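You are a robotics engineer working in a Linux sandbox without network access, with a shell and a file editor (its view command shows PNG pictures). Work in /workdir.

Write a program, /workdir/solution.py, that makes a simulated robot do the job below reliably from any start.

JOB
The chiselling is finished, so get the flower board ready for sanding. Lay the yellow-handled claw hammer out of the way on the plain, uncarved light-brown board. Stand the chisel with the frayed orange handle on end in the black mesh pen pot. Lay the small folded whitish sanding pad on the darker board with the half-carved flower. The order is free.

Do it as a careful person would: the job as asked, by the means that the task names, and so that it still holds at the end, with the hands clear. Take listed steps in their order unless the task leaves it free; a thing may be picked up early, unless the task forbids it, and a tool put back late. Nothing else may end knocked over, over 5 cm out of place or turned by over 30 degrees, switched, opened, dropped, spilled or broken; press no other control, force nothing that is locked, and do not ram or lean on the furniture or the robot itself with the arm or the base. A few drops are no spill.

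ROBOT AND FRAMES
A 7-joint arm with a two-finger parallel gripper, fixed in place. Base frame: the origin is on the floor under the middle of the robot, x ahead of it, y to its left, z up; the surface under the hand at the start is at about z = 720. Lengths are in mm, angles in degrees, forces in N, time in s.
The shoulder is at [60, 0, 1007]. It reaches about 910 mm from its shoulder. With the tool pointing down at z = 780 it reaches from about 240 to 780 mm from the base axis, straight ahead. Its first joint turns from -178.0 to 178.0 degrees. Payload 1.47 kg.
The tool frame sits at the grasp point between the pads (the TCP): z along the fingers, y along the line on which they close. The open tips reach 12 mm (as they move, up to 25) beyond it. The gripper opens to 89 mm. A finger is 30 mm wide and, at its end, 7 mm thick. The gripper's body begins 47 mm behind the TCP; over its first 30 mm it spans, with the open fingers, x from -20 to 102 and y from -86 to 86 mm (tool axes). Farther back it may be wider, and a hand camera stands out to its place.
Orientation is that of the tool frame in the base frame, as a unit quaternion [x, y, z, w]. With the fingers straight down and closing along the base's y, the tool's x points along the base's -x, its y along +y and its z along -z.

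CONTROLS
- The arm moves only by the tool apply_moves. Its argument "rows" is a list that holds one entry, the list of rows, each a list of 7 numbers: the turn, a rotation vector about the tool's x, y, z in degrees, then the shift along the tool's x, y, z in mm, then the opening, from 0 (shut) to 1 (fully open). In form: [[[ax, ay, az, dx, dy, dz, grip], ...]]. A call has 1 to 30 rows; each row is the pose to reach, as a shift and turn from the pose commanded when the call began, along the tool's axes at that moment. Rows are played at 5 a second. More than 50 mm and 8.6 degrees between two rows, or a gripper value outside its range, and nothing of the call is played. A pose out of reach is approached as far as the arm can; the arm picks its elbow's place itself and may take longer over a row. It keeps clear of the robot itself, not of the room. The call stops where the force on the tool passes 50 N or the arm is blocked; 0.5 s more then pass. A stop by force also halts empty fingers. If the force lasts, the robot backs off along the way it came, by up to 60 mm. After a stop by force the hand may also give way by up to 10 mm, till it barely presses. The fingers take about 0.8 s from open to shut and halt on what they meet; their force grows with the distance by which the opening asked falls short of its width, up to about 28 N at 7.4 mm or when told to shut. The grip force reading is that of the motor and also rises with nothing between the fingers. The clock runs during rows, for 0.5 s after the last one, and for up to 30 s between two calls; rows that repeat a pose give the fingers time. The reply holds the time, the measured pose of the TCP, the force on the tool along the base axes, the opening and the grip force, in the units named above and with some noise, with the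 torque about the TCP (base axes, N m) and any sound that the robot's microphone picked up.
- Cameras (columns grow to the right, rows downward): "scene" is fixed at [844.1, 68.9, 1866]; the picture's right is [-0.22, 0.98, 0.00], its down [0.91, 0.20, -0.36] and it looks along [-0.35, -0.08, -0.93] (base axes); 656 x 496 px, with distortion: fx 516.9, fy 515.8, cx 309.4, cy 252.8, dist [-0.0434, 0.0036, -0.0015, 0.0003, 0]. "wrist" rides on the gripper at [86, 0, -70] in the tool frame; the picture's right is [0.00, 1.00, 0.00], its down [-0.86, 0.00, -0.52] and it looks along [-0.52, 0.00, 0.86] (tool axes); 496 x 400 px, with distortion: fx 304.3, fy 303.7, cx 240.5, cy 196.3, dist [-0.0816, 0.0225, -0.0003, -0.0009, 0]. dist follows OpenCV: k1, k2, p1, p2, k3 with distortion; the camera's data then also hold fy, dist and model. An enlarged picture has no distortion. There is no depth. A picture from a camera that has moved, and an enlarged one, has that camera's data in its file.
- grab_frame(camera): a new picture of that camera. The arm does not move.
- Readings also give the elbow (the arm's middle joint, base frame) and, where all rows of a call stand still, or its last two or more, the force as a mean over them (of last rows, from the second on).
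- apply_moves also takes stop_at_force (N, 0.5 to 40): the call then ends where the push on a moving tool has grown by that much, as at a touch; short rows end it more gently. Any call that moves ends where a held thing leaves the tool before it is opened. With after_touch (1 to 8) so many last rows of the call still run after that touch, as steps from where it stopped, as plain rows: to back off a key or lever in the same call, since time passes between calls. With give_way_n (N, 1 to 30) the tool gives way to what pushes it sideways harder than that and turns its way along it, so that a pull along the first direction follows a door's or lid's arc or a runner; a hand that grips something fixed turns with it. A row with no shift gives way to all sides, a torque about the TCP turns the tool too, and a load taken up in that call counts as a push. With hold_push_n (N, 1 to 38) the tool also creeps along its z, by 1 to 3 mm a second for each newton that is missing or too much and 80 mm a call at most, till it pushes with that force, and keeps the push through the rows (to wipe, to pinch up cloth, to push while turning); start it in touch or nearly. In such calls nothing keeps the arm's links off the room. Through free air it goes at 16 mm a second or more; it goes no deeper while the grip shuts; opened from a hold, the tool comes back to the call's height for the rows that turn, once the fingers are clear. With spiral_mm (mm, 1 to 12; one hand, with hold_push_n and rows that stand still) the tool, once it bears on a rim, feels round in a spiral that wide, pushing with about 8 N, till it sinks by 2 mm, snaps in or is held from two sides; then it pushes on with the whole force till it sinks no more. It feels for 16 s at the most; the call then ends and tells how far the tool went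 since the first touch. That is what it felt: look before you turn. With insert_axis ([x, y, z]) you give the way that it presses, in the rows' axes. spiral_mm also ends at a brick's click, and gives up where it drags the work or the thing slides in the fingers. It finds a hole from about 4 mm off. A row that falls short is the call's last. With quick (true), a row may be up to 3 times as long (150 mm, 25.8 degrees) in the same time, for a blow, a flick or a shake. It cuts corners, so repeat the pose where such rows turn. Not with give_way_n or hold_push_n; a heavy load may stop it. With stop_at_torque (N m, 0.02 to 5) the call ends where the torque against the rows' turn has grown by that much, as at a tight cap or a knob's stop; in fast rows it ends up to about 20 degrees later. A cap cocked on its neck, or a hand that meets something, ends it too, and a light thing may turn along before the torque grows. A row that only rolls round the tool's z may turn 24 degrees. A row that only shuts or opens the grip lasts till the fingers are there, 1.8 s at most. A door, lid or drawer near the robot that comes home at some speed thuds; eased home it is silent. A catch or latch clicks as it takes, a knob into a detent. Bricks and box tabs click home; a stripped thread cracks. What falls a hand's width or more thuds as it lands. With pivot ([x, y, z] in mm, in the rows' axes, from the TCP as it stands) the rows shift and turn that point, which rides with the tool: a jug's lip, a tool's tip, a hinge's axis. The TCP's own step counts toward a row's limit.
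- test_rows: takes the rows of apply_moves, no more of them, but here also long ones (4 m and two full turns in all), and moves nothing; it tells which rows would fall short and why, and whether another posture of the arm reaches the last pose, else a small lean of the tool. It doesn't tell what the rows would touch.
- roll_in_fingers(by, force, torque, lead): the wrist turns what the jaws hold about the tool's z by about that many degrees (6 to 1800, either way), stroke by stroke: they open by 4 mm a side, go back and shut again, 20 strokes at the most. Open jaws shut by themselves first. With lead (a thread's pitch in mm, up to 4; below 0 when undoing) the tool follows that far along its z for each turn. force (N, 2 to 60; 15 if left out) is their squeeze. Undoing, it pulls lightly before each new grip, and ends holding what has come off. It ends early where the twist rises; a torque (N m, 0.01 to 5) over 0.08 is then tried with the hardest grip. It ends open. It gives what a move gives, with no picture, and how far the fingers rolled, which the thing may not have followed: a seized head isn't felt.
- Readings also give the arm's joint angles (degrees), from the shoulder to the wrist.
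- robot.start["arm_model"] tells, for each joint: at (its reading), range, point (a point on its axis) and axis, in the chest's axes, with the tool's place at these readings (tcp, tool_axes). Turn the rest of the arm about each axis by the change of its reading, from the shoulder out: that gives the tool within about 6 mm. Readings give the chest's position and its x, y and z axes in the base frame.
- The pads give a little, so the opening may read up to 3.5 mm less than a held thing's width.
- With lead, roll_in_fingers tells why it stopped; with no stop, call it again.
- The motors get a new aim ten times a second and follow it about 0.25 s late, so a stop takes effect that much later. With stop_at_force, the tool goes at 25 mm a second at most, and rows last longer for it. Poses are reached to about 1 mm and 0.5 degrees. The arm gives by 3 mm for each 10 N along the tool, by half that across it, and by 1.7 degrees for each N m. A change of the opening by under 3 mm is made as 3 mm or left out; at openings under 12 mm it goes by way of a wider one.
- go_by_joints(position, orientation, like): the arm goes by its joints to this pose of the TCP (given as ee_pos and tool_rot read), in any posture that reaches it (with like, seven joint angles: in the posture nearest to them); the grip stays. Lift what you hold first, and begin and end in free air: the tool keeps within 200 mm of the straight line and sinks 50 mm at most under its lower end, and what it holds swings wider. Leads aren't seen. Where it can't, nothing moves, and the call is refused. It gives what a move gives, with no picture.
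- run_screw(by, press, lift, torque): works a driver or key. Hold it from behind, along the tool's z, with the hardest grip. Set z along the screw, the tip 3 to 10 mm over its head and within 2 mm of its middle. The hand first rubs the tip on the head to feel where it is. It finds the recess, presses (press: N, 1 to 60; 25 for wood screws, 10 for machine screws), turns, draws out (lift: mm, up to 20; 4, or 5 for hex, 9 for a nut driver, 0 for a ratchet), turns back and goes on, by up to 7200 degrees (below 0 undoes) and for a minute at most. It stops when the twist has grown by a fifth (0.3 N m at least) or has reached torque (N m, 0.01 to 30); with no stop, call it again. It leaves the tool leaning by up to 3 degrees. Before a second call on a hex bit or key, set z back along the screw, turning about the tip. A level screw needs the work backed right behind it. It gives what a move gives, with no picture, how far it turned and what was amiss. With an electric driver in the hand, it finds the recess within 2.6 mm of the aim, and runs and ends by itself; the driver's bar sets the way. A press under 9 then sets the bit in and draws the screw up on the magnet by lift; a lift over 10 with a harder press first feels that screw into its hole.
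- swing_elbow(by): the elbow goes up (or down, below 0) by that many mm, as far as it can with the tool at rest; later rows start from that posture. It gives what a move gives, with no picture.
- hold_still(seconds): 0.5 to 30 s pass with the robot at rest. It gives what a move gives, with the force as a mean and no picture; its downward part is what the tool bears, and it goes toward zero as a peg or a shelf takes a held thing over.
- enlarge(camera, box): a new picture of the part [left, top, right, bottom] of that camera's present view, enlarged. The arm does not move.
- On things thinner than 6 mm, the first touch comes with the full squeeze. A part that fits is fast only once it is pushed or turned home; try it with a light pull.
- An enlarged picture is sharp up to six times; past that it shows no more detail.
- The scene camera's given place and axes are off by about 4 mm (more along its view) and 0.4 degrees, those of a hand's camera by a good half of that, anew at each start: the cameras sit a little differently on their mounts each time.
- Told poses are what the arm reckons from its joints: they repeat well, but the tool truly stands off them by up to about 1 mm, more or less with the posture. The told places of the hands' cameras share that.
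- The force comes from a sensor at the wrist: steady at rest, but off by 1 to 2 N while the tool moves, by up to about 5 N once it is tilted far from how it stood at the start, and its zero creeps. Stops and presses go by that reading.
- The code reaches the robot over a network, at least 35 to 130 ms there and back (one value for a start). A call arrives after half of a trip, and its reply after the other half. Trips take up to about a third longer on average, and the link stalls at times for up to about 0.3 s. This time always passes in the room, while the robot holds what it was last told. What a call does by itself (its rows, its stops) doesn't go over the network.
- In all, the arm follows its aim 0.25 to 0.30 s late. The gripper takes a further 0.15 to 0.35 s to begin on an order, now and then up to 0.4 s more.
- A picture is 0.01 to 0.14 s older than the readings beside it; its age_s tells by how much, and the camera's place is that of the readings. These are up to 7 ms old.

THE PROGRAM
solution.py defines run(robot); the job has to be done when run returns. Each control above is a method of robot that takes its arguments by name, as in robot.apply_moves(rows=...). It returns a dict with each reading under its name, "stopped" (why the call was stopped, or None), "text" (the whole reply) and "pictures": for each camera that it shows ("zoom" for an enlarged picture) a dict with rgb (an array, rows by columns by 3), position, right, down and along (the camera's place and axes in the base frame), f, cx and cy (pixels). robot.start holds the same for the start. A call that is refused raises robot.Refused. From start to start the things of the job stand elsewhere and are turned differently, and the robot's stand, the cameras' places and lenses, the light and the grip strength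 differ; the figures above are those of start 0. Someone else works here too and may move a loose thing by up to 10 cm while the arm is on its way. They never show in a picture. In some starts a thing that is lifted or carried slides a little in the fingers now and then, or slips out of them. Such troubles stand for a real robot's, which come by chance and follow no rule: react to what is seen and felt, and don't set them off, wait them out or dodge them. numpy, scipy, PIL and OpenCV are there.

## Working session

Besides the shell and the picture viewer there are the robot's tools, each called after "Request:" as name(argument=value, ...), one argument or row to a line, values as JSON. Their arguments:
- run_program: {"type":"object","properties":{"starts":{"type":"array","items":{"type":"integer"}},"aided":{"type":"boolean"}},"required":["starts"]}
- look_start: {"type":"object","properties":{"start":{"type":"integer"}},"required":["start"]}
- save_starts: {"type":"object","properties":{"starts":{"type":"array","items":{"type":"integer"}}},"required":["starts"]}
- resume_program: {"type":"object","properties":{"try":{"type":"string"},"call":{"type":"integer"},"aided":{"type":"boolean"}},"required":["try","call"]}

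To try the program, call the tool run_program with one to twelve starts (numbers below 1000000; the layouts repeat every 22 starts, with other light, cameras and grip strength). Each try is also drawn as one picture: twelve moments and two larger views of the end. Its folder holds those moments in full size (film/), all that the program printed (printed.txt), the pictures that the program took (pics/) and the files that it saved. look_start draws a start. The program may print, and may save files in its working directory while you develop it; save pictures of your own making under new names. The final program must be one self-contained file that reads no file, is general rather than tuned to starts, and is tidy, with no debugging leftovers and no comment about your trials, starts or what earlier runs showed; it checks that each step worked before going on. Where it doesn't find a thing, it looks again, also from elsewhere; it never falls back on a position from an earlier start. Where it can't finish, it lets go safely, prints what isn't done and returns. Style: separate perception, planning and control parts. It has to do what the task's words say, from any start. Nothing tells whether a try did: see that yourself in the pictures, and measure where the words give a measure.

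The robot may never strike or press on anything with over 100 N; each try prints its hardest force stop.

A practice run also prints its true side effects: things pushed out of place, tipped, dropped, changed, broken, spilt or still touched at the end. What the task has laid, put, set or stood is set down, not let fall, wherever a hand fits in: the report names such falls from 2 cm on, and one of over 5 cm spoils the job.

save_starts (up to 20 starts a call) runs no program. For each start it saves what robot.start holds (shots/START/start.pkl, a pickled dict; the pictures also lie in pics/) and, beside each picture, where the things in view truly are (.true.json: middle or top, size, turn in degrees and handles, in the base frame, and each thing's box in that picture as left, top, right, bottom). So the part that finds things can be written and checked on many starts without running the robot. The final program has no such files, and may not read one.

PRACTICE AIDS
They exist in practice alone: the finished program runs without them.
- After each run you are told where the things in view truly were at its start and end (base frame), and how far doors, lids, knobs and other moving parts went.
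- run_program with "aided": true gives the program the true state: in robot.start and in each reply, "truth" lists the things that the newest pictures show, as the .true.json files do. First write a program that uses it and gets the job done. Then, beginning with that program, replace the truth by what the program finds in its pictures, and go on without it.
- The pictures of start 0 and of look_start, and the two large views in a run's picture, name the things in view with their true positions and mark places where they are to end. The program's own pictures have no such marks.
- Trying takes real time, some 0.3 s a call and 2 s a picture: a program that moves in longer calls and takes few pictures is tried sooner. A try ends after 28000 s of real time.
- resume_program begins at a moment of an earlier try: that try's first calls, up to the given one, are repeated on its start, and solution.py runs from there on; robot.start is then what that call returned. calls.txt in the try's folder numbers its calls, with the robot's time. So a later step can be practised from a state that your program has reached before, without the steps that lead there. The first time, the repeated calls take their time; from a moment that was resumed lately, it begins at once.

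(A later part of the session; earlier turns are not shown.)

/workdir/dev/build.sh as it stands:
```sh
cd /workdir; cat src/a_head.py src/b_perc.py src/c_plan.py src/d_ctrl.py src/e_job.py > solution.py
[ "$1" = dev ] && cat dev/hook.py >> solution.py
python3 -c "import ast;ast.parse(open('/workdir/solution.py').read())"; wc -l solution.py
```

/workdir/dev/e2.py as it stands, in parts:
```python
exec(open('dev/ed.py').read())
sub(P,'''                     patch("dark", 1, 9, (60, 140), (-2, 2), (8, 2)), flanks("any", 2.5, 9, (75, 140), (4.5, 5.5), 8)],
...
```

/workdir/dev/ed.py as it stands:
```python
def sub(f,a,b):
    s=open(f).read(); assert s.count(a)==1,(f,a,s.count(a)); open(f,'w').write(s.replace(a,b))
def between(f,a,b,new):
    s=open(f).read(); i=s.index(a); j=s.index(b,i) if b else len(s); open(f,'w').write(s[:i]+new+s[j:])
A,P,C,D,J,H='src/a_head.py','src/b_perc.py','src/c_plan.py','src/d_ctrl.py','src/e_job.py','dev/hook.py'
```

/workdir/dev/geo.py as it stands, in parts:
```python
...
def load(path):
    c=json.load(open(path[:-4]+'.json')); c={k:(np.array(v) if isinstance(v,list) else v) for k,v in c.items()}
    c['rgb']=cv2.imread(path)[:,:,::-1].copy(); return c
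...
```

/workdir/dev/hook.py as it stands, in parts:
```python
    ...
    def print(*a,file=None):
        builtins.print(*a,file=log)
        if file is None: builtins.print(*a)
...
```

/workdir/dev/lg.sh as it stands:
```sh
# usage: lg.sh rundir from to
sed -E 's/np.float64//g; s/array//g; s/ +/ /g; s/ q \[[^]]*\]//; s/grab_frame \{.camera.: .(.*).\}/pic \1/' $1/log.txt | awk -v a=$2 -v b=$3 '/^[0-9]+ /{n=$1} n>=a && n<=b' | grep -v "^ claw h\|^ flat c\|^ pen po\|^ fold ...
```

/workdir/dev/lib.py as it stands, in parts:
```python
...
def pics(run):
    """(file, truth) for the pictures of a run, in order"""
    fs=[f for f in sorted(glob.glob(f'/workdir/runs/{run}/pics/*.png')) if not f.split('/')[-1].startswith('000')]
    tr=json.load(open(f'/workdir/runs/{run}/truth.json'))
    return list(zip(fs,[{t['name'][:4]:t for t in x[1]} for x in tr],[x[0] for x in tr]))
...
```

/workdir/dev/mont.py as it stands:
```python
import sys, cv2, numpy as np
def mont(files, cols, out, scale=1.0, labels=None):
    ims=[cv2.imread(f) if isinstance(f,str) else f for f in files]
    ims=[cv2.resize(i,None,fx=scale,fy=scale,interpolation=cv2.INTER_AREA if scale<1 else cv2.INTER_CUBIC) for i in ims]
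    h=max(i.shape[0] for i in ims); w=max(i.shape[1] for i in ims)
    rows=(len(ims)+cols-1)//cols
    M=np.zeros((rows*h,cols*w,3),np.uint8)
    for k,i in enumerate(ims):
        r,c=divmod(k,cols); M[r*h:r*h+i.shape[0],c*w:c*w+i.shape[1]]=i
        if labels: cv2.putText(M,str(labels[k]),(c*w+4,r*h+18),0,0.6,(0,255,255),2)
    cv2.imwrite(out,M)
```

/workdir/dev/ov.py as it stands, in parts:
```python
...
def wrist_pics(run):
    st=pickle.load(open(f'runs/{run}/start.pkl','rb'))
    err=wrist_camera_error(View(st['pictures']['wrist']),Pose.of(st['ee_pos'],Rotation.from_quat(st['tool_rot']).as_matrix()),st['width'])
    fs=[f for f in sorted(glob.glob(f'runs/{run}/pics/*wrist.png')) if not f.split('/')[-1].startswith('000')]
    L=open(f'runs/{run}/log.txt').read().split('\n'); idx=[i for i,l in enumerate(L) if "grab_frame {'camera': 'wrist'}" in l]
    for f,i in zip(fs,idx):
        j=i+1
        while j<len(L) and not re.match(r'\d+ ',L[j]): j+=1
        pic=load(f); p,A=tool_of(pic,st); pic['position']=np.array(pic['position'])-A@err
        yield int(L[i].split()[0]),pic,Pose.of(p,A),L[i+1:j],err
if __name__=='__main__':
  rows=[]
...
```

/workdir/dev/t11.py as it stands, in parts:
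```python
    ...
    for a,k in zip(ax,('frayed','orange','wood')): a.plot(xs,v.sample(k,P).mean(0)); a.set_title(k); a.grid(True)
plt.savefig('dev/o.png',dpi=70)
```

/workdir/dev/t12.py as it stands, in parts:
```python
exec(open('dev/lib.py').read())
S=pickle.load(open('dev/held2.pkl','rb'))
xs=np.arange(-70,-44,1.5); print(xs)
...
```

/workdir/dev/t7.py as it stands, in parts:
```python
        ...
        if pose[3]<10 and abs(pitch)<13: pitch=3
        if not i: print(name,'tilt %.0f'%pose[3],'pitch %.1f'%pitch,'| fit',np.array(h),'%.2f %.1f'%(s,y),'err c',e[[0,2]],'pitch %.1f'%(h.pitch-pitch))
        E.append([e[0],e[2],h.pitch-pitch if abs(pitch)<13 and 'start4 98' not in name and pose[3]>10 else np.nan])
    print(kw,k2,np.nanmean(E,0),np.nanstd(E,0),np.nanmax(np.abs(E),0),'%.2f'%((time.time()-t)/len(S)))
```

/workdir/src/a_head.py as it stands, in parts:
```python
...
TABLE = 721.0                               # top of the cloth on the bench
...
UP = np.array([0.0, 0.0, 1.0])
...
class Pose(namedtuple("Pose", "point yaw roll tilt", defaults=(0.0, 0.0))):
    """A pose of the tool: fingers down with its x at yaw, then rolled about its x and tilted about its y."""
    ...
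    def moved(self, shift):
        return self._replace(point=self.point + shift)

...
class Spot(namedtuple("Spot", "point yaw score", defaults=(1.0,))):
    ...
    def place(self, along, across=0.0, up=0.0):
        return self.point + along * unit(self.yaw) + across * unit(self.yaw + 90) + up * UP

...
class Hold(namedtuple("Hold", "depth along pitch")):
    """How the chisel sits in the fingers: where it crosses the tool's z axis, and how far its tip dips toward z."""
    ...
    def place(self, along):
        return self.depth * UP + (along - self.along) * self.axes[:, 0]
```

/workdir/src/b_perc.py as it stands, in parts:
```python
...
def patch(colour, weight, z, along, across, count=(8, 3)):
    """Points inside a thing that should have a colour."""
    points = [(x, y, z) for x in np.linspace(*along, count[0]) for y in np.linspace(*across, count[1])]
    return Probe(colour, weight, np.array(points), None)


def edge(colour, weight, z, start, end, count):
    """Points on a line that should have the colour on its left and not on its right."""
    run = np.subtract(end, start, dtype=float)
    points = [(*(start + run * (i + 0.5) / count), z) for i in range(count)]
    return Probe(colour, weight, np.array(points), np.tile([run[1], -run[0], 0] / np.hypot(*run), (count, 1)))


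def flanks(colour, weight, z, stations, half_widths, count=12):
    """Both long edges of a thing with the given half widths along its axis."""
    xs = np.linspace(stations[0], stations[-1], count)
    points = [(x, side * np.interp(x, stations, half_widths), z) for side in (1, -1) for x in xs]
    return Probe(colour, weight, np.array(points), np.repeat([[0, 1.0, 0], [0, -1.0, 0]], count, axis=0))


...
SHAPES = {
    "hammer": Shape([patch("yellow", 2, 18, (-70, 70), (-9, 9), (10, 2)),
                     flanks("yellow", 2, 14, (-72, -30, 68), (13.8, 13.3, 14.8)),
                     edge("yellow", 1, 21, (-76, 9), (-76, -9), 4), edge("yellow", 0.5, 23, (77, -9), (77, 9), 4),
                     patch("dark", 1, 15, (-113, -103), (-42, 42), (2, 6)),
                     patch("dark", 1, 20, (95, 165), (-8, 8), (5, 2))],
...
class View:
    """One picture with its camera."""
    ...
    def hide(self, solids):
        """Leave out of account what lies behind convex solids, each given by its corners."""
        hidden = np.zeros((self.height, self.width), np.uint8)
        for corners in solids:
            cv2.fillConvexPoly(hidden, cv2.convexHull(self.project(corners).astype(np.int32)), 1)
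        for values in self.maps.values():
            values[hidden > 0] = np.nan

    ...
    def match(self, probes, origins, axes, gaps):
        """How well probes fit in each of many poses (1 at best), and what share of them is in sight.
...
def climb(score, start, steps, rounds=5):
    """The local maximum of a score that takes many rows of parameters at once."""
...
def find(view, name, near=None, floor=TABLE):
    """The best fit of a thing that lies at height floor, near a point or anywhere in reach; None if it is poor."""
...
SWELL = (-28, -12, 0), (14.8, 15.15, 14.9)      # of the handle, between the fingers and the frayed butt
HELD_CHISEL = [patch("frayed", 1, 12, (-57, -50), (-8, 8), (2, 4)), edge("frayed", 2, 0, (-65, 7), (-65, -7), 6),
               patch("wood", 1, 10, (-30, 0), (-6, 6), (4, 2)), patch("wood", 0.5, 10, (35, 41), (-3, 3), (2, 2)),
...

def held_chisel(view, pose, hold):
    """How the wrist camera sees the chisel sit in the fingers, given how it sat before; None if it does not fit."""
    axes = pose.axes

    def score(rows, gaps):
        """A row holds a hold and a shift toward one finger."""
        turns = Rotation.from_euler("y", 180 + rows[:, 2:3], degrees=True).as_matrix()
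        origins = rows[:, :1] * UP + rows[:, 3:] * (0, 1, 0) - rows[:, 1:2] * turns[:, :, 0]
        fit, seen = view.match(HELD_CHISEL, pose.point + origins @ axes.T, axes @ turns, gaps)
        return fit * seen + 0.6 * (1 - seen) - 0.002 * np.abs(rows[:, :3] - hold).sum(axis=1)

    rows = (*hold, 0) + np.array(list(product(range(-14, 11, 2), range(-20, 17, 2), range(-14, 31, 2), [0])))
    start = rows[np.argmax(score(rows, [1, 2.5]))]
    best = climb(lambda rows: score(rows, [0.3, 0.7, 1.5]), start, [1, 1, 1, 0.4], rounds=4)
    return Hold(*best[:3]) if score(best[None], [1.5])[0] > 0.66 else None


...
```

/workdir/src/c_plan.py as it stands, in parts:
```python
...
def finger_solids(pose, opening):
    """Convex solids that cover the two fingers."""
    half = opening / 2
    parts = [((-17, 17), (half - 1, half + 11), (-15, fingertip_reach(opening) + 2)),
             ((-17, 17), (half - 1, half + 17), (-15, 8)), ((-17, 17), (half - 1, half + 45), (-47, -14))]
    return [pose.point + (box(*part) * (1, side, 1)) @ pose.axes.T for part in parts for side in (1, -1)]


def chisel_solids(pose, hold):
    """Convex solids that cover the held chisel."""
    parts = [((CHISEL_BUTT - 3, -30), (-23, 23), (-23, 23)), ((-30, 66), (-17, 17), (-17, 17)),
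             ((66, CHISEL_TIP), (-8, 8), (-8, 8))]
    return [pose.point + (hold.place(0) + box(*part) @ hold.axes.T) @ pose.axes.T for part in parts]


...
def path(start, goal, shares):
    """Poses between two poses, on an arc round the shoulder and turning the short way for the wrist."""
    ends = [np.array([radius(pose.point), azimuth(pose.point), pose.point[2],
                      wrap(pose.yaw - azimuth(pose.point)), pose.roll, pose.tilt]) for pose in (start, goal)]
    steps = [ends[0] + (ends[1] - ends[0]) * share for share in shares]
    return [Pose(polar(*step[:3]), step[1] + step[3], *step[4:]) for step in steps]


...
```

```bash
cd /workdir; cat > dev/t13.py <<'E'
exec(open('dev/lib.py').read())
import time
S=pickle.load(open('dev/held2.pkl','rb'))
def model(wb=1,wa=1,wr=2,wp=1,butt=-65,rim=-53,fer=45,wsh=0,wn=1):
    e=1e-6
    return [patch("frayed", wp, 15, (-65, -57), (-8, 8), (3, 4)), edge("frayed", wb+e, 0, (butt, 7), (butt, -7), 6),edge("any", wa+e, 0, (butt, 7), (butt, -7), 6),
            edge("frayed", wr+e, 15, (rim, -8), (rim, 8), 12), flanks("frayed",wsh+e,0,(-60,-52),(15,19),5),
               patch("wood", 1, 10, (-30, 0), (-6, 6), (4, 2)), patch("wood", 0.5, 10, (35, 41), (-3, 3), (2, 2)),
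               flanks("any", 3, 0, *SWELL), flanks("wood", 2, 0, *SWELL),
               flanks("any", 0.7*wn+e, 0, (36, 46), (12.6, 11.4), 4), patch("dark", 1, 9, (50, 56), (-4, 4), (2, 2)),
               edge("wood", 1, 10, (fer, -3), (fer, 3), 4), edge("any", 1, 10, (fer, -3), (fer, 3), 4)]
def fit(view,pose,M,hold,prior=0.002,seeds=4,gaps=(0.3,0.7,1.5)):
    axes=pose.axes
    def score(rows,gaps):
        turns=Rotation.from_euler('y',180+rows[:,2:3],degrees=True).as_matrix()
        origins=rows[:,:1]*UP+rows[:,3:]*(0,1,0)-rows[:,1:2]*turns[:,:,0]
        f,seen=view.match(M,pose.point+origins@axes.T,axes@turns,gaps)
        return f*seen+0.6*(1-seen)-prior*np.abs(rows[:,:3]-hold).sum(1)
    rows=np.array([*hold,0])+np.array(list(product(range(-14,11,2),range(-20,17,2),range(-14,31,2),[0])))
    st=[(*hold,0),*rows[np.argsort(-score(rows,[1,2.5]))[:seeds]]] if seeds else [rows[np.argmax(score(rows,[1,2.5]))]]
    fits=np.array([climb(lambda r:score(r,gaps),s,[1,1,1,0.4],rounds=4) for s in st])
    best=fits[np.argmax(score(fits,gaps))]
    return Hold(*best[:3]),score(best[None],[1.5])[0]
V=[View(s[1]) for s in S]
def ev(kw,k2,show=False):
    E=[];t=time.time(); rng=np.random.default_rng(0); sc=[]
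    for v,(name,pic,pose,c,pitch) in zip(V,S):
        pose=Pose(*pose); nominal='026' in name
        if nominal: pitch-=100
        h0=np.array(Hold(13,9,3) if 'start4' not in name or name.endswith(' 44') else Hold(13,17,3))+rng.uniform(-1,1,3)
        h,s=fit(v,pose,model(**kw),h0,**k2); e=h.place(43)-c; sc.append(s)
        if pose.tilt<3 and abs(pitch)<13 and not nominal: pitch=3
        if show: print(name,'tilt %.0f'%pose[3],'pitch %.1f'%pitch,'| fit',np.array(h),'%.2f'%s,'err c',e[[0,2]],'pitch %.1f'%(h.pitch-pitch))
        E.append([e[0],e[2],h.pitch-pitch if abs(pitch)<13 and 'start4 98' not in name else np.nan])
    print(kw,k2,np.nanmean(E,0),np.nanstd(E,0),np.nanmax(np.abs(E),0),'min score %.2f'%min(sc),'%.2f'%((time.time()-t)/len(S)),flush=True)
if __name__=='__main__':
    ev({}, {},True)
    for kw,k2 in [({},dict(seeds=0)),({},dict(seeds=10)),(dict(wr=0),{}),(dict(wr=4),{}),(dict(wb=2,wa=0),{}),(dict(wb=0,wa=2),{}),(dict(wsh=1),{}),(dict(wn=0),{}),({},dict(prior=0.005)),({},dict(gaps=(0.5,1,2))),(dict(rim=-52),{}),(dict(rim=-54),{}),(dict(butt=-64),{})]: ev(kw,k2)
E
python3 dev/t13.py | cut -c1-140
```

```text
018_start0 34 tilt 50 pitch 6.9 | fit [13.   8.9  6.6] 0.86 err c [-0.1 -1.2] pitch -0.3
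018_start0 41 tilt 84 pitch 6.1 | fit [13.   9.1  6.6] 0.87 err c [ 0.6 -1.1] pitch 0.5
018_start0 75 tilt 50 pitch 70.2 | fit [13.7 10.1  7.7] 0.84 err c [ 0.3 -1.1] pitch -62.5
018_start0 82 tilt 82 pitch 5.0 | fit [13.9 10.   7.4] 0.87 err c [ 0.6 -1.6] pitch 2.4
018_start2 33 tilt 50 pitch 2.3 | fit [16.7  7.1  0.3] 0.84 err c [-0.2 -0.6] pitch -1.9
018_start2 40 tilt 89 pitch 3.3 | fit [17.4  8.9  5. ] 0.85 err c [ 1.8 -2. ] pitch 1.7
021_start0 061 tilt 80 pitch 5.9 | fit [13.   9.2  6.4] 0.88 err c [ 1. -1.] pitch 0.5
021_start0 076 tilt 81 pitch 2.7 | fit [13.  10.   2.2] 0.86 err c [0.3 0.5] pitch -0.5
021_start0 091 tilt 80 pitch 2.8 | fit [13.9  9.4  2.7] 0.86 err c [0.6 0.5] pitch -0.0
021_start0 106 tilt 83 pitch 4.0 | fit [13.   9.1  3.3] 0.86 err c [0.3 0.5] pitch -0.7
021_start0 121 tilt 83 pitch 3.2 | fit [13.9  9.3  2.3] 0.87 err c [ 1.  -0.2] pitch -0.9
021_start0 135 tilt 84 pitch 1.8 | fit [13.4 10.2  1.9] 0.88 err c [-0.1  0.1] pitch 0.1
021_start0 150 tilt 78 pitch 1.9 | fit [13.3  9.2  1.7] 0.89 err c [1.1 0.2] pitch -0.1
022_start0 064 tilt 79 pitch 6.2 | fit [13.   9.1  6.4] 0.89 err c [1.9 0. ] pitch 0.2
022_start0 082 tilt 82 pitch 3.9 | fit [15.1 11.9  4. ] 0.85 err c [ 0.5 -0.2] pitch 0.1
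022_start0 101 tilt 82 pitch 2.7 | fit [14.2  9.3  1.6] 0.89 err c [0.7 0.1] pitch -1.1
022_start0 119 tilt 82 pitch 4.7 | fit [16.7  3.8  4.6] 0.81 err c [ 1.3 -0.9] pitch -0.2
022_start0 137 tilt 79 pitch 3.2 | fit [12.4  9.5  2.4] 0.86 err c [ 0.5 -0.2] pitch -0.8
025_start3 30 tilt -0 pitch 3.0 | fit [11.8  8.3  2.5] 0.88 err c [ 0. -1.] pitch -0.5
025_start3 34 tilt 50 pitch 8.9 | fit [13.2 10.7  8.4] 0.79 err c [ 1.7 -0.8] pitch -0.5
025_start3 38 tilt 77 pitch 8.5 | fit [13.3 10.9  8.8] 0.87 err c [ 2.5 -1.6] pitch 0.3
025_start4 44 tilt 0 pitch 3.0 | fit [12.4  7.   1.8] 0.84 err c [ 0.2 -0.3] pitch -1.2
025_start4 68 tilt -0 pitch 114.1 | fit [ 6.8 15.6 -3.4] 0.86 err c [-0.8  0.3] pitch -117.5
025_start4 83 tilt 0 pitch 119.9 | fit [ 8.1 15.3 -4. ] 0.84 err c [-1.1  0.4] pitch -123.9
025_start4 87 tilt 50 pitch 58.9 | fit [10.1 16.5  0.9] 0.87 err c [-1.9 -0.1] pitch -58.0
025_start4 94 tilt 50 pitch 57.2 | fit [10.7 17.1  5. ] 0.87 err c [-1.4 -0.3] pitch -52.2
025_start4 98 tilt 87 pitch 2.3 | fit [10.5 17.4  5.6] 0.87 err c [-1.1 -0.5] pitch 3.3
025_start5 30 tilt 0 pitch 3.0 | fit [12.   8.4  2.6] 0.88 err c [-1.2 -0.6] pitch -0.4
025_start5 34 tilt 50 pitch 3.8 | fit [11.8  8.6  2.8] 0.90 err c [-1.6 -0.2] pitch -1.0
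025_start5 38 tilt 82 pitch 4.0 | fit [13.1 10.1  3.5] 0.90 err c [-1.8 -1.2] pitch -0.5
025_start6 30 tilt 0 pitch 3.0 | fit [12.2  9.3  2.3] 0.86 err c [-0.1 -1. ] pitch -0.7
025_start6 35 tilt 50 pitch 3.0 | fit [12.1  9.7  2.8] 0.86 err c [ 1.3 -0.8] pitch -0.2
025_start6 39 tilt 82 pitch 2.6 | fit [12.2  9.7  2.4] 0.86 err c [ 0.4 -0.7] pitch -0.2
026_start51 30 tilt 5 pitch -2.0 | fit [16.   7.6 -3.3] 0.86 err c [-0.8 -0.4] pitch -1.3
026_start51 34 tilt 50 pitch -2.0 | fit [15.5  7.8 -2.6] 0.82 err c [-0.5 -0.5] pitch -0.6
026_start51 38 tilt 89 pitch -2.0 | fit [15.   8.5 -1.9] 0.83 err c [ 0.1 -0.6] pitch 0.1
026_start52 30 tilt -0 pitch 3.4 | fit [12.7  8.   3.2] 0.86 err c [-1.5 -0.8] pitch -0.2
026_start52 34 tilt 50 pitch 3.4 | fit [12.2  8.7  4. ] 0.83 err c [-0.8 -0.9] pitch 0.6
026_start52 38 tilt 84 pitch 3.4 | fit [12.6  8.   3.6] 0.87 err c [-1.5 -0.6] pitch 0.2
026_start53 30 tilt 0 pitch 3.0 | fit [12.9  6.6  2.5] 0.87 err c [-2.3 -0.4] pitch -0.5
026_start53 35 tilt 50 pitch 3.0 | fit [12.6  7.   2.9] 0.86 err c [-1.8 -0.5] pitch -0.1
026_start53 39 tilt 85 pitch 3.0 | fit [12.   7.5  3. ] 0.88 err c [-1.3 -1. ] pitch -0.0
026_start54 30 tilt 5 pitch -1.8 | fit [16.   6.2 -3. ] 0.86 err c [-2.5 -0.8] pitch -1.2
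026_start54 34 tilt 50 pitch -1.8 | fit [15.3  7.  -2.1] 0.86 err c [-1.6 -0.9] pitch -0.3
026_start54 38 tilt 90 pitch -1.8 | fit [15.5  6.7 -1.7] 0.83 err c [-2.  -0.5] pitch 0.1
{} {} [-0.2 -0.5 -0.2] [1.2 0.6 0.8] [2.5 2.  2.4] min score 0.79 0.33
{} {'seeds': 0} [-0.2 -0.5 -0.2] [1.2 0.6 0.8] [2.5 2.  2.4] min score 0.79 0.16
{} {'seeds': 10} [-0.2 -0.5 -0.2] [1.2 0.6 0.8] [2.5 2.  2.4] min score 0.79 0.60
{'wr': 0} {} [-0.3 -0.5 -0.5] [1.2 0.6 1.1] [2.5 1.9 3.9] min score 0.86 0.35
{'wr': 4} {} [-0.2 -0.6 -0.2] [1.2 0.6 0.8] [2.5 2.2 2.4] min score 0.74 0.33
{'wb': 2, 'wa': 0} {} [-0.2 -0.6 -0.2] [1.2 0.6 0.7] [2.5 2.  2.4] min score 0.79 0.33
{'wb': 0, 'wa': 2} {} [-0.2 -0.5 -0.2] [1.2 0.6 0.8] [2.9 2.  2.5] min score 0.78 0.33
{'wsh': 1} {} [-0.1 -0.6 -0. ] [1.2 0.6 0.8] [2.7 2.3 2.4] min score 0.78 0.34
{'wn': 0} {} [-0.2 -0.6 -0.2] [1.2 0.6 0.8] [2.5 2.  2.4] min score 0.80 0.34
{} {'prior': 0.005} [-0.2 -0.5 -0.1] [1.2 0.6 0.8] [2.3 2.  2.4] min score 0.77 0.32
{} {'gaps': (0.5, 1, 2)} [-0.2 -0.5 -0.2] [1.2 0.6 0.8] [2.7 2.1 2.8] min score 0.78 0.33
{'rim': -52} {} [-0.3 -0.6 -0.8] [1.2 0.6 1. ] [2.6 2.  2.7] min score 0.79 0.35
{'rim': -54} {} [-0.3 -0.4  0.5] [1.2 0.7 0.9] [2.5 2.1 3. ] min score 0.75 0.34
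{'butt': -64} {} [ 0.6 -1.   0.1] [1.2 0.7 0.9] [3.2 2.4 2.7] min score 0.75 0.34
```

```bash
cd /workdir; cat > dev/e3.py <<'E'
exec(open('dev/ed.py').read())
between(P,'HELD_CHISEL = [','def held_chisel','''HELD_CHISEL = [patch("frayed", 1, 15, (-65, -57), (-8, 8), (3, 4)),
               edge("frayed", 2, 0, (-65, 7), (-65, -7), 6), edge("frayed", 2, 15, (-53, -8), (-53, 8), 12),
               patch("wood", 1, 10, (-30, 0), (-6, 6), (4, 2)), flanks("any", 3, 0, *SWELL), flanks("wood", 2, 0, *SWELL),
               patch("wood", 0.5, 10, (35, 41), (-3, 3), (2, 2)), patch("dark", 1, 9, (50, 56), (-4, 4), (2, 2)),
               edge("wood", 1, 10, (45, -3), (45, 3), 4), edge("any", 1, 10, (45, -3), (45, 3), 4)]


''')
sub(P,'''               patch("wood", 1, 10, (-30, 0), (-6, 6), (4, 2)), flanks("any", 3, 0, *SWELL), flanks("wood", 2, 0, *SWELL),
''','''               flanks("any", 3, 0, *SWELL), flanks("wood", 2, 0, *SWELL),
               patch("wood", 1, 10, (-30, 0), (-6, 6), (4, 2)),
''')
sub(P,'0.002 * np.abs','0.003 * np.abs')
sub(P,'[0] > 0.66 else None','[0] > 0.6 else None')
E
python3 dev/e3.py; cat > dev/t8.py <<'E'
exec(open('dev/lib.py').read())
S=pickle.load(open('dev/held2.pkl','rb')); V=[View(s[1]) for s in S]; rng=np.random.default_rng(1)
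for k in range(4):
  E=[]
  for v,(name,pic,pose,c,pitch) in zip(V,S):
    if '026' in name: pitch-=100
    h0=Hold(*(np.array(Hold(13,9,3) if 'start4' not in name or name.endswith(' 44') else Hold(13,17,3))+rng.uniform(-1,1,3)*(1+k)))
    pose=Pose(*pose).moved(rng.normal(0,0.3,3))
    h=held_chisel(v,pose,h0); e=h.place(43)-c
    if pose[3]>40 and 'start4' not in name and abs(pitch)<13: E.append([e[0],e[2],h.pitch-pitch])
  print(np.mean(E,0),np.std(E,0),np.abs(E).max(0))
E
python3 dev/t8.py; awk 'length>120{print FILENAME": "FNR}' src/*.py;  bash dev/lg.sh runs/026_start52 33 51 | grep -v "^ find";  bash dev/lg.sh runs/026_start54 33 51| grep -v "^ find"
```

```text
[ 0.2 -0.6 -0.1] [1.3 0.6 0.8] [2.7 1.9 2.4]
[ 0.1 -0.6 -0.1] [1.3 0.6 0.7] [2.4 2.1 2.3]
[ 0.3 -0.4 -0.2] [1.1 0.7 0.8] [2.5 1.6 2.4]
[ 0.1 -0.5 -0.1] [1.3 0.6 0.7] [2.2 2.4 2.3]
33 apply 19 t 76.8 [379.0, 445.2, 931.9] o 123 -0 50 F [0.1, -0.2, -0.3] T [-0.05, -0.09, 0.05] w 29.6 27.9 
34 pic wrist
 held_chisel (([13.5, 9.5, 3.4]), ([13.5, 6.6, 1.4]))
35 apply 12 t 80.1 [244.9, 479.7, 988.3] o 167 -0 84 F [0.3, -1.3, -0.1] T [0.04, -0.17, -0.11] w 29.6 28.1 
36 apply 5 t 81.7 [171.4, 495.8, 987.4] o 167 0 84 F [0.5, -1.0, 0.0] T [0.03, -0.18, -0.06] w 29.6 27.4 
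37 apply 20 4 t 86.4 [170.4, 496.1, 890.2] o 167 0 84 F [0.2, -1.3, 0.1] T [0.02, -0.2, -0.1] w 29.6 28.0 
38 pic wrist
 shows_mesh True
 held_chisel (([13.5, 6.6, 1.4]), ([12.5, 6.6, 2.5]))
39 apply 4 4 t 88.0 [170.2, 496.9, 879.0] o 167 -0 83 F [0.2, -1.3, 0.0] T [0.03, -0.19, -0.1] w 29.6 27.7 
40 apply 24 2 t 91.7 [170.1, 497.3, 866.2] o 167 -0 83 F [0.2, -1.1, 1.0] T [0.05, -0.19, -0.12] w 29.6 27.6 stopped in row 15: the force on the tool changed by as much a
41 apply 2 t 92.7 [170.1, 497.2, 868.6] o 167 -0 83 F [0.1, -1.1, -0.1] T [0.03, -0.17, -0.09] w 29.6 28.0 
42 apply 10 5 t 95.3 [151.7, 501.5, 867.8] o 167 -0 83 F [0.3, -1.1, -0.2] T [0.03, -0.15, -0.08] w 29.6 28.1 
43 apply 7 2 t 96.9 [152.2, 501.4, 866.2] o 167 -0 83 F [0.5, -1.3, 1.2] T [0.02, -0.16, -0.1] w 29.6 27.9 stopped in row 5: the force on the tool changed by as much as w
44 apply 3 t 99.1 [152.1, 501.4, 866.2] o 167 -0 83 F [0.3, -1.3, 1.0] T [0.03, -0.16, -0.1] w 36.4 0.1 
45 apply 5 t 101.9 [152.1, 501.4, 866.2] o 167 -0 83 F [0.5, -1.3, 1.0] T [0.03, -0.16, -0.11] w 88.9 0.1 
46 apply 5 5 t 103.5 [152.1, 501.2, 842.2] o 167 -0 83 F [0.2, -1.3, 1.1] T [0.02, -0.19, -0.1] w 88.9 0.1 
47 apply 18 t 107.8 [288.6, 469.6, 842.2] o 167 -0 83 F [0.0, -1.3, 1.1] T [0.04, -0.17, -0.11] w 88.9 0.0 
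48 pic wrist
 standing_chisel (([-13., 3., 1.]), 9, 1.0)
49 apply 9 t 110.3 [287.7, 467.8, 1060.7] o 167 -0 83 F [0.2, -1.3, 0.9] T [0.04, -0.15, -0.1] w 88.9 0.0 
50 go_by t 114.2 [162.9, -386.7, 1059.7] o -75 0 0 F [-0.4, 0.2, -0.3] T [-0.03, -0.07, 0.01] w 88.9 0.0 
51 pic scene
 standing_chisel (([-28., 4., 1.]), 6, 0.97)
33 apply 17 t 73.4 [437.7, 332.0, 930.4] o 112 -0 50 F [0.2, -0.4, -0.9] T [0.02, 0.02, 0.0] w 29.5 23.6 
34 pic wrist
 held_chisel (([16. , 8.7, -1.8]), ([17. , 6.8, -4.1]))
35 apply 13 t 77.0 [315.7, 390.3, 984.9] o 156 0 90 F [0.5, -0.3, -0.9] T [-0.02, -0.02, -0.01] w 29.5 23.9 
36 apply 5 t 78.7 [247.3, 421.1, 986.0] o 156 0 89 F [0.4, -0.3, -1.0] T [-0.02, 0.0, -0.01] w 29.5 24.0 
37 apply 20 4 t 83.3 [247.5, 421.3, 889.1] o 156 0 90 F [0.2, -0.5, -0.9] T [-0.03, -0.02, -0.06] w 29.5 24.4 
38 pic wrist
 shows_mesh True
 held_chisel (([17. , 6.8, -4.1]), ([15.1, 6.3, -3. ]))
39 apply 4 4 t 85.0 [245.8, 421.6, 878.2] o 156 -0 88 F [0.3, -0.3, -1.0] T [-0.02, -0.01, -0.01] w 29.5 23.6 
40 apply 24 2 t 88.6 [246.1, 422.0, 866.5] o 156 -0 88 F [0.3, -0.2, 0.6] T [-0.01, 0.0, -0.01] w 29.5 24.1 stopped in row 15: the force on the tool changed by as much as
41 apply 2 t 89.7 [246.1, 421.7, 868.4] o 156 -0 88 F [0.2, -0.5, -1.0] T [-0.02, -0.01, -0.05] w 29.5 23.7 
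42 apply 10 5 t 92.3 [227.7, 429.7, 868.8] o 156 -0 89 F [0.7, -0.5, -1.2] T [-0.02, 0.01, -0.02] w 29.5 23.7 
43 apply 7 2 t 94.1 [228.6, 430.1, 866.4] o 156 -0 89 F [0.5, 0.1, 0.2] T [0.03, 0.04, 0.02] w 29.5 23.6 stopped in row 6: the force on the tool changed by as much as was
44 apply 3 t 95.5 [228.6, 430.2, 866.4] o 156 -0 89 F [0.7, -0.4, 0.0] T [-0.02, 0.01, -0.01] w 36.0 0.2 
45 apply 5 t 98.4 [228.5, 430.1, 866.4] o 156 -0 89 F [0.8, -0.4, -0.1] T [-0.01, 0.02, 0.01] w 88.8 0.1 
46 apply 5 5 t 100.0 [228.2, 429.7, 842.6] o 156 -0 89 F [0.6, -0.4, 0.2] T [-0.02, -0.02, -0.02] w 88.8 0.0 
47 apply 18 t 104.2 [356.4, 372.7, 842.1] o 156 -0 89 F [0.2, -0.3, 0.0] T [-0.01, 0.0, -0.02] w 88.8 0.2 
48 pic wrist
 standing_chisel (([-21., 13., 1.]), 4, 1.0)
49 apply 9 t 106.8 [356.3, 373.0, 1060.3] o 156 -0 89 F [0.5, -0.4, -0.1] T [-0.01, 0.03, -0.02] w 88.8 0.2 
50 go_by t 109.9 [163.0, -386.0, 1059.9] o -75 -0 0 F [0.4, -0.1, -0.1] T [0.0, 0.07, 0.0] w 88.8 0.0 
51 pic scene
 standing_chisel (([-24., 18., 1.]), 5, 0.95)
```

```bash
cd /workdir; bash dev/build.sh dev
```

```text
1132 solution.py
```

Request:
run_program(
  starts=[55,56,57,58,59,60],
)

```text
start 55: the program ran to its end; ended at 217 s after 105 calls; force stops 0; side effects: none; picture: runs/027_start55/film.png
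truly, at the start (base frame, mm): claw hammer middle [499.0, 628.0, 734.0], turned 147.0 degrees; practice blank middle [187.0, 618.0, 729.0], turned 47.0 degrees; flat chisel with the frayed handle middle [673.0, 284.0, 734.0], turned 145.0 degrees; pen pot middle [211.0, 345.0, 769.0], turned -5.0 degrees; folded sanding pad middle [606.0, 367.0, 724.0]; half-carved flower board middle [451.0, 190.0, 729.0], turned -29.0 degrees
truly, at the end (base frame, mm): claw hammer middle [188.0, 639.0, 752.0], turned 138.0 degrees; practice blank middle [187.0, 618.0, 729.0], turned 47.0 degrees; flat chisel with the frayed handle middle [172.0, 363.0, 830.0], turned -34.0 degrees; pen pot middle [195.0, 351.0, 769.0], turned -6.0 degrees; folded sanding pad middle [434.0, 200.0, 742.0]; half-carved flower board middle [451.0, 190.0, 729.0], turned -29.0 degrees
chisel: it is not clear where the pot stands
done

start 56: the program ran to its end; ended at 406 s after 220 calls; force stops 0; side effects: none; picture: runs/027_start56/film.png
truly, at the start (base frame, mm): claw hammer middle [697.0, -9.0, 734.0], turned 102.0 degrees; practice blank middle [585.0, 207.0, 729.0], turned -11.0 degrees; flat chisel with the frayed handle middle [576.0, -375.0, 734.0], turned 100.0 degrees; pen pot middle [313.0, 183.0, 769.0], turned -176.0 degrees; folded sanding pad middle [588.0, -269.0, 724.0]; half-carved flower board middle [327.0, -142.0, 729.0], turned 92.0 degrees; wrapped sweet middle [621.0, -98.0, 726.0], turned 140.0 degrees; pink table cover middle [491.0, -275.0, 699.0], its own corners [[868.0, -553.0, 595.0], [868.0, 120.0, 720.0], [246.0, 108.0, 595.0], [213.0, -587.0, 561.0]], 76% lying open
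truly, at the end (base frame, mm): claw hammer middle [603.0, 212.0, 752.0], turned 79.0 degrees; practice blank middle [585.0, 207.0, 729.0], turned -10.0 degrees; flat chisel with the frayed handle middle [567.0, -350.0, 734.0], turned 111.0 degrees; pen pot middle [313.0, 183.0, 769.0], turned -176.0 degrees; folded sanding pad middle [324.0, -138.0, 742.0]; half-carved flower board middle [327.0, -142.0, 729.0], turned 92.0 degrees
chisel: it slipped out of the fingers
chisel: it is not clear where the pot stands
chisel: it is not clear where the pot stands
chisel: it is not clear where the pot stands
chisel: it is not clear where the pot stands
chisel: it is not clear where the pot stands
pad: it slipped out of the fingers
not done: the chisel is not at the pot

start 57: the program ran to its end; ended at 147 s after 72 calls; force stops 0; side effects: none; picture: runs/027_start57/film.png
truly, at the start (base frame, mm): claw hammer middle [499.0, 557.0, 734.0], turned 147.0 degrees; practice blank middle [243.0, 603.0, 729.0], turned 44.0 degrees; flat chisel with the frayed handle middle [673.0, 213.0, 734.0], turned 145.0 degrees; pen pot middle [170.0, 361.0, 769.0], turned 52.0 degrees; folded sanding pad middle [606.0, 296.0, 724.0]; half-carved flower board middle [463.0, 235.0, 729.0], turned 135.0 degrees; wrapped sweet middle [508.0, 441.0, 726.0], turned -175.0 degrees
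truly, at the end (base frame, mm): claw hammer middle [252.0, 617.0, 752.0], turned 136.0 degrees; practice blank middle [243.0, 603.0, 729.0], turned 44.0 degrees; flat chisel with the frayed handle middle [133.0, 378.0, 830.0], turned -28.0 degrees; pen pot middle [158.0, 366.0, 769.0], turned 53.0 degrees; folded sanding pad middle [459.0, 242.0, 742.0]; half-carved flower board middle [463.0, 235.0, 729.0], turned 135.0 degrees
done

start 58: the program ran to its end; ended at 149 s after 73 calls; force stops 0; side effects: none; picture: runs/027_start58/film.png
truly, at the start (base frame, mm): claw hammer middle [464.0, 592.0, 734.0], turned 147.0 degrees; practice blank middle [231.0, 704.0, 729.0], turned -135.0 degrees; flat chisel with the frayed handle middle [637.0, 248.0, 734.0], turned 145.0 degrees; pen pot middle [121.0, 453.0, 769.0], turned -63.0 degrees; folded sanding pad middle [571.0, 332.0, 724.0]; half-carved flower board middle [427.0, 270.0, 729.0], turned 135.0 degrees
truly, at the end (base frame, mm): claw hammer middle [237.0, 722.0, 751.0], turned 133.0 degrees; practice blank middle [231.0, 704.0, 729.0], turned -135.0 degrees; flat chisel with the frayed handle middle [84.0, 460.0, 830.0], turned -16.0 degrees; pen pot middle [110.0, 455.0, 769.0], turned -63.0 degrees; folded sanding pad middle [419.0, 279.0, 742.0]; half-carved flower board middle [427.0, 270.0, 729.0], turned 135.0 degrees
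done

start 59: the program ran to its end; ended at 153 s after 72 calls; force stops 0; side effects: none; picture: runs/027_start59/film.png
truly, at the start (base frame, mm): claw hammer middle [499.0, 557.0, 734.0], turned 147.0 degrees; practice blank middle [266.0, 669.0, 729.0], turned -135.0 degrees; flat chisel with the frayed handle middle [673.0, 213.0, 734.0], turned 145.0 degrees; pen pot middle [153.0, 361.0, 769.0], turned 46.0 degrees; folded sanding pad middle [606.0, 296.0, 724.0]; half-carved flower board middle [429.0, 201.0, 729.0], turned 130.0 degrees; pink table cover middle [542.0, 224.0, 699.0], its own corners [[1005.0, 293.0, 595.0], [529.0, 769.0, 720.0], [98.0, 321.0, 595.0], [565.0, -191.0, 560.0]], 76% lying open
truly, at the end (base frame, mm): claw hammer middle [272.0, 686.0, 751.0], turned 135.0 degrees; practice blank middle [266.0, 669.0, 729.0], turned -135.0 degrees; flat chisel with the frayed handle middle [115.0, 369.0, 830.0], turned -17.0 degrees; pen pot middle [142.0, 363.0, 769.0], turned 47.0 degrees; folded sanding pad middle [415.0, 210.0, 742.0]; half-carved flower board middle [429.0, 201.0, 729.0], turned 130.0 degrees
done

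start 60: the program ran to its end; ended at 178 s after 86 calls; force stops 0; side effects: none; picture: runs/027_start60/film.png
truly, at the start (base frame, mm): claw hammer middle [499.0, 628.0, 734.0], turned 147.0 degrees; practice blank middle [266.0, 740.0, 729.0], turned -135.0 degrees; flat chisel with the frayed handle middle [673.0, 283.0, 734.0], turned 145.0 degrees; pen pot middle [166.0, 537.0, 769.0], turned -1.0 degrees; folded sanding pad middle [606.0, 367.0, 724.0]; half-carved flower board middle [463.0, 306.0, 729.0], turned 135.0 degrees; wood chip middle [-32.0, 612.0, 721.0], turned -60.0 degrees; wood chip middle [53.0, 682.0, 721.0], turned -116.0 degrees
truly, at the end (base frame, mm): claw hammer middle [268.0, 761.0, 751.0], turned 135.0 degrees; practice blank middle [266.0, 740.0, 729.0], turned -135.0 degrees; flat chisel with the frayed handle middle [127.0, 548.0, 829.0], turned -22.0 degrees; pen pot middle [152.0, 538.0, 769.0], turned -5.0 degrees; folded sanding pad middle [454.0, 319.0, 742.0]; half-carved flower board middle [463.0, 306.0, 729.0], turned 135.0 degrees
pad: it slipped out of the fingers
done
```

```bash
cd /workdir; for s in 55 56; do echo == $s; bash dev/lg.sh runs/027_start$s 1 110 | grep -E "pic |'pot'|held_|chisel:|shows" | grep -B1 -E "'pot'|held_|chisel:|shows" | grep -v "^--" | tr '\n' ' ' | sed -E 's/ ([0-9]+ pic)/\n\1/g'; echo; done; cat > dev/sh.py <<'E'
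# sh.py run:n run:n ... : montage of pictures taken at these calls
exec(open('dev/lib.py').read())
ims=[]
for a in sys.argv[1:]:
    run,n=a.split(':'); fs=[f for f in sorted(glob.glob(f'runs/{run}/pics/*.png')) if not f.split('/')[-1].startswith('000')]
    ns=[l.split()[0] for l in open(f'runs/{run}/log.txt') if 'grab_frame' in l]
    im=cv2.imread(fs[ns.index(n)]); im=cv2.resize(im,(620,500)); cv2.putText(im,a,(5,20),0,0.6,(255,255,255),2); ims.append(im)
if len(ims)%2 and len(ims)>1: ims.append(ims[0]*0)
cv2.imwrite('dev/o.png',np.vstack([np.hstack(ims[i:i+2]) for i in range(0,len(ims),2)]))
E
```

```text
== 55
2 pic scene  find ('pot', (([210.1, 347.5, 721. ]), 0.0, 0.89))
12 pic scene  find ('pot', None)
21 pic scene  find ('pot', (([208.8, 348.2, 721. ]), 0.0, 0.9))
30 pic wrist  held_chisel (([13.2, 8.4, 2.8]), ([12.8, 5.9, 2.8]))
34 pic wrist  held_chisel (([13.2, 8.4, 2.8]), ([10. , 5.5, 5.2]))  find ('pot', None)
35 pic scene  find ('pot', (([212.6, 346.9, 721. ]), 0.0, 0.9))
37 pic wrist  held_chisel (([10. , 5.5, 5.2]), ([10. , 4.8, 4.8]))  find ('pot', None)
38 pic scene  find ('pot', (([212.1, 347.1, 721. ]), 0.0, 0.9))
40 pic wrist  held_chisel (([10. , 4.8, 4.8]), ([11.3, 4.5, 3.4]))  find ('pot', None)
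41 pic scene  find ('pot', (([212.6, 346.8, 721. ]), 0.0, 0.9)) chisel: it is not clear where the pot stands
54 pic scene  find ('pot', (([212.9, 346.4, 721. ]), 0.0, 0.89))
63 pic wrist  held_chisel (([13.2, 9. , 2.9]), ([12.9, 7.4, 2.8]))
67 pic wrist  held_chisel (([13.2, 9. , 2.9]), ([11.9, 5.1, 2.1]))  find ('pot', (([207.2, 346.3, 721. ]), 0.0, 0.64))
71 pic wrist  shows_mesh True  held_chisel (([11.9, 5.1, 2.1]), ([10.9, 5.6, 2.8]))
84 pic scene  find ('pot', (([196.6, 351.6, 721. ]), 0.0, 0.9))
94 pic scene  find ('pot', (([194.8, 351.8, 721. ]), 0.0, 0.9))
105 pic scene  find ('pot', (([195.1, 351.2, 721. ]), 0.0, 0.89)) 
== 56
2 pic scene  find ('pot', (([312.8, 185.3, 721. ]), 0.0, 0.93))
12 pic scene  find ('pot', None)
21 pic scene  find ('pot', (([313.6, 183.8, 721. ]), 0.0, 0.93))
30 pic wrist  held_chisel (([13.3, 9.5, 3. ]), ([13.1, 6.7, 2.5])) chisel: it slipped out of the fingers
37 pic scene  find ('pot', (([314.1, 182.9, 721. ]), 0.0, 0.92))
46 pic wrist  held_chisel (([12. , 0.2, 3.2]), ([10.8, -0. , 3.2]))
50 pic wrist  held_chisel (([12. , 0.2, 3.2]), ([9.3, 1.3, 9.2]))  find ('pot', None)
51 pic scene  find ('pot', (([312.4, 183.8, 721. ]), 0.0, 0.93))
53 pic wrist  held_chisel (([9.3, 1.3, 9.2]), ([9. , 1.7, 9.3]))  find ('pot', None)
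54 pic scene  find ('pot', (([312.2, 183.4, 721. ]), 0.0, 0.92))
56 pic wrist  held_chisel (([9. , 1.7, 9.3]), ([9.1, 2.2, 9.5]))  find ('pot', None)
57 pic scene  find ('pot', (([312.3, 183.9, 721. ]), 0.0, 0.93)) chisel: it is not clear where the pot stands
70 pic scene  find ('pot', (([312.4, 183.6, 721. ]), 0.0, 0.93))
79 pic wrist  held_chisel (([12.3, 0.2, 2.9]), ([11.2, -0.2, 3.4]))
83 pic wrist  held_chisel (([12.3, 0.2, 2.9]), ([11.4, 1.2, 11.1]))  find ('pot', None)
84 pic scene  find ('pot', (([312.2, 183.2, 721. ]), 0.0, 0.93))
86 pic wrist  held_chisel (([11.4, 1.2, 11.1]), ([10.3, 3.2, 12.1]))  find ('pot', None)
87 pic scene  find ('pot', (([311.9, 183.4, 721. ]), 0.0, 0.93))
89 pic wrist  held_chisel (([10.3, 3.2, 12.1]), ([ 9.9, 3.5, 12.4]))  find ('pot', None)
90 pic scene  find ('pot', (([311.8, 183.3, 721. ]), 0.0, 0.93)) chisel: it is not clear where the pot stands
103 pic scene  find ('pot', (([312.2, 183.2, 721. ]), 0.0, 0.92)) 
```

```bash
cd /workdir; python3 dev/sh.py 027_start55:34 027_start55:67 027_start56:50 027_start56:83
```

```text
(no output)
```

View /workdir/dev/o.png

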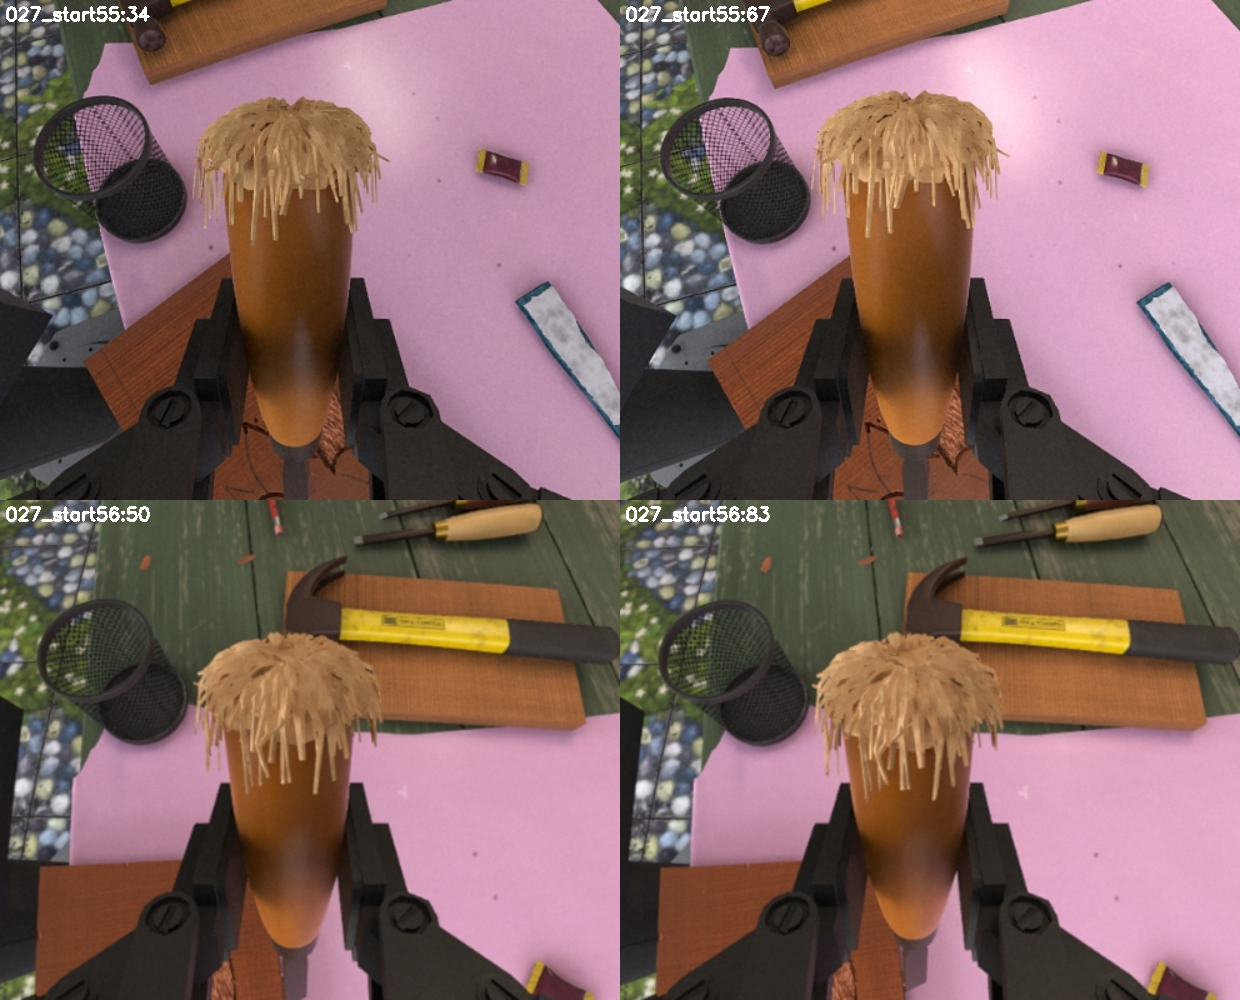

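```bash
cd /workdir; ls runs/027_start56 runs/027_start56/film | head -40; head -c 600 runs/027_start56/printed.txt; cat > dev/potset.py <<'E'
exec(open('dev/ov.py').read().split("if __name__")[0])
import os
TR={'026_start51':(264,380),'026_start52':(181,495),'026_start53':(119,473),'026_start54':(255,418),'027_start55':(211,345),'027_start56':(313,183),'027_start57':(170,361),'027_start58':(121,453),'027_start59':(153,361),'027_start60':(166,537)}
S=[]
for run in sorted(os.listdir('runs')):
    if run<'018' or not os.path.exists(f'runs/{run}/start.pkl') or not os.path.exists(f'runs/{run}/log.txt'): continue
    tr=json.load(open(f'runs/{run}/truth.json')) if os.path.exists(f'runs/{run}/truth.json') else []
    k=0
    for n,pic,pose,lines,err in wrist_pics(run):
        l=[x for x in lines if 'held_chisel' in x]
        if not l or not 45<pose.tilt<55: continue
        p=TR.get(run) or next((t['centre'][:2] for m,T in tr if m==n for t in T if t['name'].startswith('pen')),None)
        if p is None: continue
        k+=1
        if k>4: break
        nums=[float(x) for x in re.findall(r'-?\d+\.\d*',l[0])]
        S.append((f'{run} {n}',pic,tuple(pose),nums[-3:] if len(nums)>3 else nums,p))
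pickle.dump(S,open('dev/pot.pkl','wb')); print(len(S))
E
python3 dev/potset.py; cat > dev/t14.py <<'E'
exec(open('dev/lib.py').read())
S=pickle.load(open('dev/pot.pkl','rb')); sh=SHAPES['pot']=SHAPES['pot']._replace(threshold=0)
for name,pic,pose,h,p in S:
    pose=Pose(*pose); v=View(pic); v.hide(finger_solids(pose,29.5)+chisel_solids(pose,Hold(*h))); f=find(v,'pot',np.array([*p,TABLE]))
    parts=[v.match([q],f.point[None],np.eye(3)[None],[3]) for q in sh.probes]
    print(name,f.point[:2]-p,'%.2f'%f.score,' '.join('%.2f/%.2f'%(a[0],b[0]) for a,b in parts))
E
python3 dev/t14.py
```

```text
runs/027_start56:
calls.txt
film
film.png
log.txt
pics
printed.txt
solution.py
start.pkl
truth.json

runs/027_start56/film:
00_0s.png
01_32s.png
02_64s.png
03_101s.png
04_136s.png
05_172s.png
06_219s.png
07_279s.png
08_310s.png
09_343s.png
10_392s.png
11_406s.png
chisel: it slipped out of the fingers
chisel: it is not clear where the pot stands
chisel: it is not clear where the pot stands
chisel: it is not clear where the pot stands
chisel: it is not clear where the pot stands
chisel: it is not clear where the pot stands
pad: it slipped out of the fingers
not done: the chisel is not at the pot
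24
018_start0 34 [-3.7  2.3] 0.82 1.00/0.75 0.83/0.59 0.64/0.88
018_start0 75 [-3.9  2.5] 0.81 1.00/0.69 0.88/0.56 0.55/0.81
018_start2 33 [-1.6  1. ] 0.77 1.00/0.94 0.78/0.69 0.52/1.00
025_start3 34 [-6.7 -3.3] 0.60 1.00/0.44 0.93/0.44 0.47/0.66
025_start4 87 [-3.1  0.2] 0.78 1.00/0.94 0.83/0.81 0.44/1.00
025_start4 94 [-2.  -0.1] 0.85 1.00/0.75 0.87/0.59 0.64/0.78
025_start5 34 [-5.4 -0.5] 0.65 1.00/0.44 0.98/0.47 0.44/0.66
025_start6 35 [-3.5 -0.5] 0.76 1.00/0.50 0.95/0.50 0.73/0.75
026_start51 34 [-4.1  0.8] 0.77 1.00/0.94 0.82/0.72 0.46/1.00
026_start52 34 [-4.1  0.2] 0.76 1.00/0.94 0.74/0.69 0.56/1.00
026_start53 35 [-2.9  0.2] 0.76 1.00/0.94 0.75/0.72 0.53/1.00
026_start54 34 [-5.4  1.8] 0.78 1.00/0.94 0.81/0.69 0.52/1.00
027_start55 34 [ -55.1 -143.6] 0.48 1.00/0.56 0.64/0.53 0.00/0.00
027_start55 37 [ -54.9 -144.7] 0.50 1.00/0.62 0.63/0.53 0.00/0.00
027_start55 40 [-3.3  1.2] 0.68 1.00/0.38 0.92/0.47 0.71/0.78
027_start55 67 [-5.4 -1.6] 0.67 1.00/0.62 0.86/0.50 0.31/0.81
027_start56 50 [-126.3  -26.9] 0.44 0.62/0.62 0.61/0.56 0.00/0.00
027_start56 53 [-125.8  -26.9] 0.46 0.68/0.75 0.58/0.56 0.00/0.00
027_start56 56 [-124.6  -26. ] 0.45 0.72/0.75 0.51/0.59 0.00/0.00
027_start56 83 [-123.5  -28.2] 0.43 0.68/0.75 0.53/0.56 0.00/0.00
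027_start57 34 [-3.3  2.3] 0.81 1.00/0.62 0.94/0.53 0.61/0.84
027_start58 35 [-3.1 -0.3] 0.65 1.00/0.38 0.93/0.44 0.71/0.75
027_start59 34 [-2.8 -1.6] 0.85 1.00/0.69 0.94/0.56 0.62/0.81
027_start60 34 [-4.2  1.2] 0.83 1.00/0.81 0.83/0.59 0.67/0.91
```

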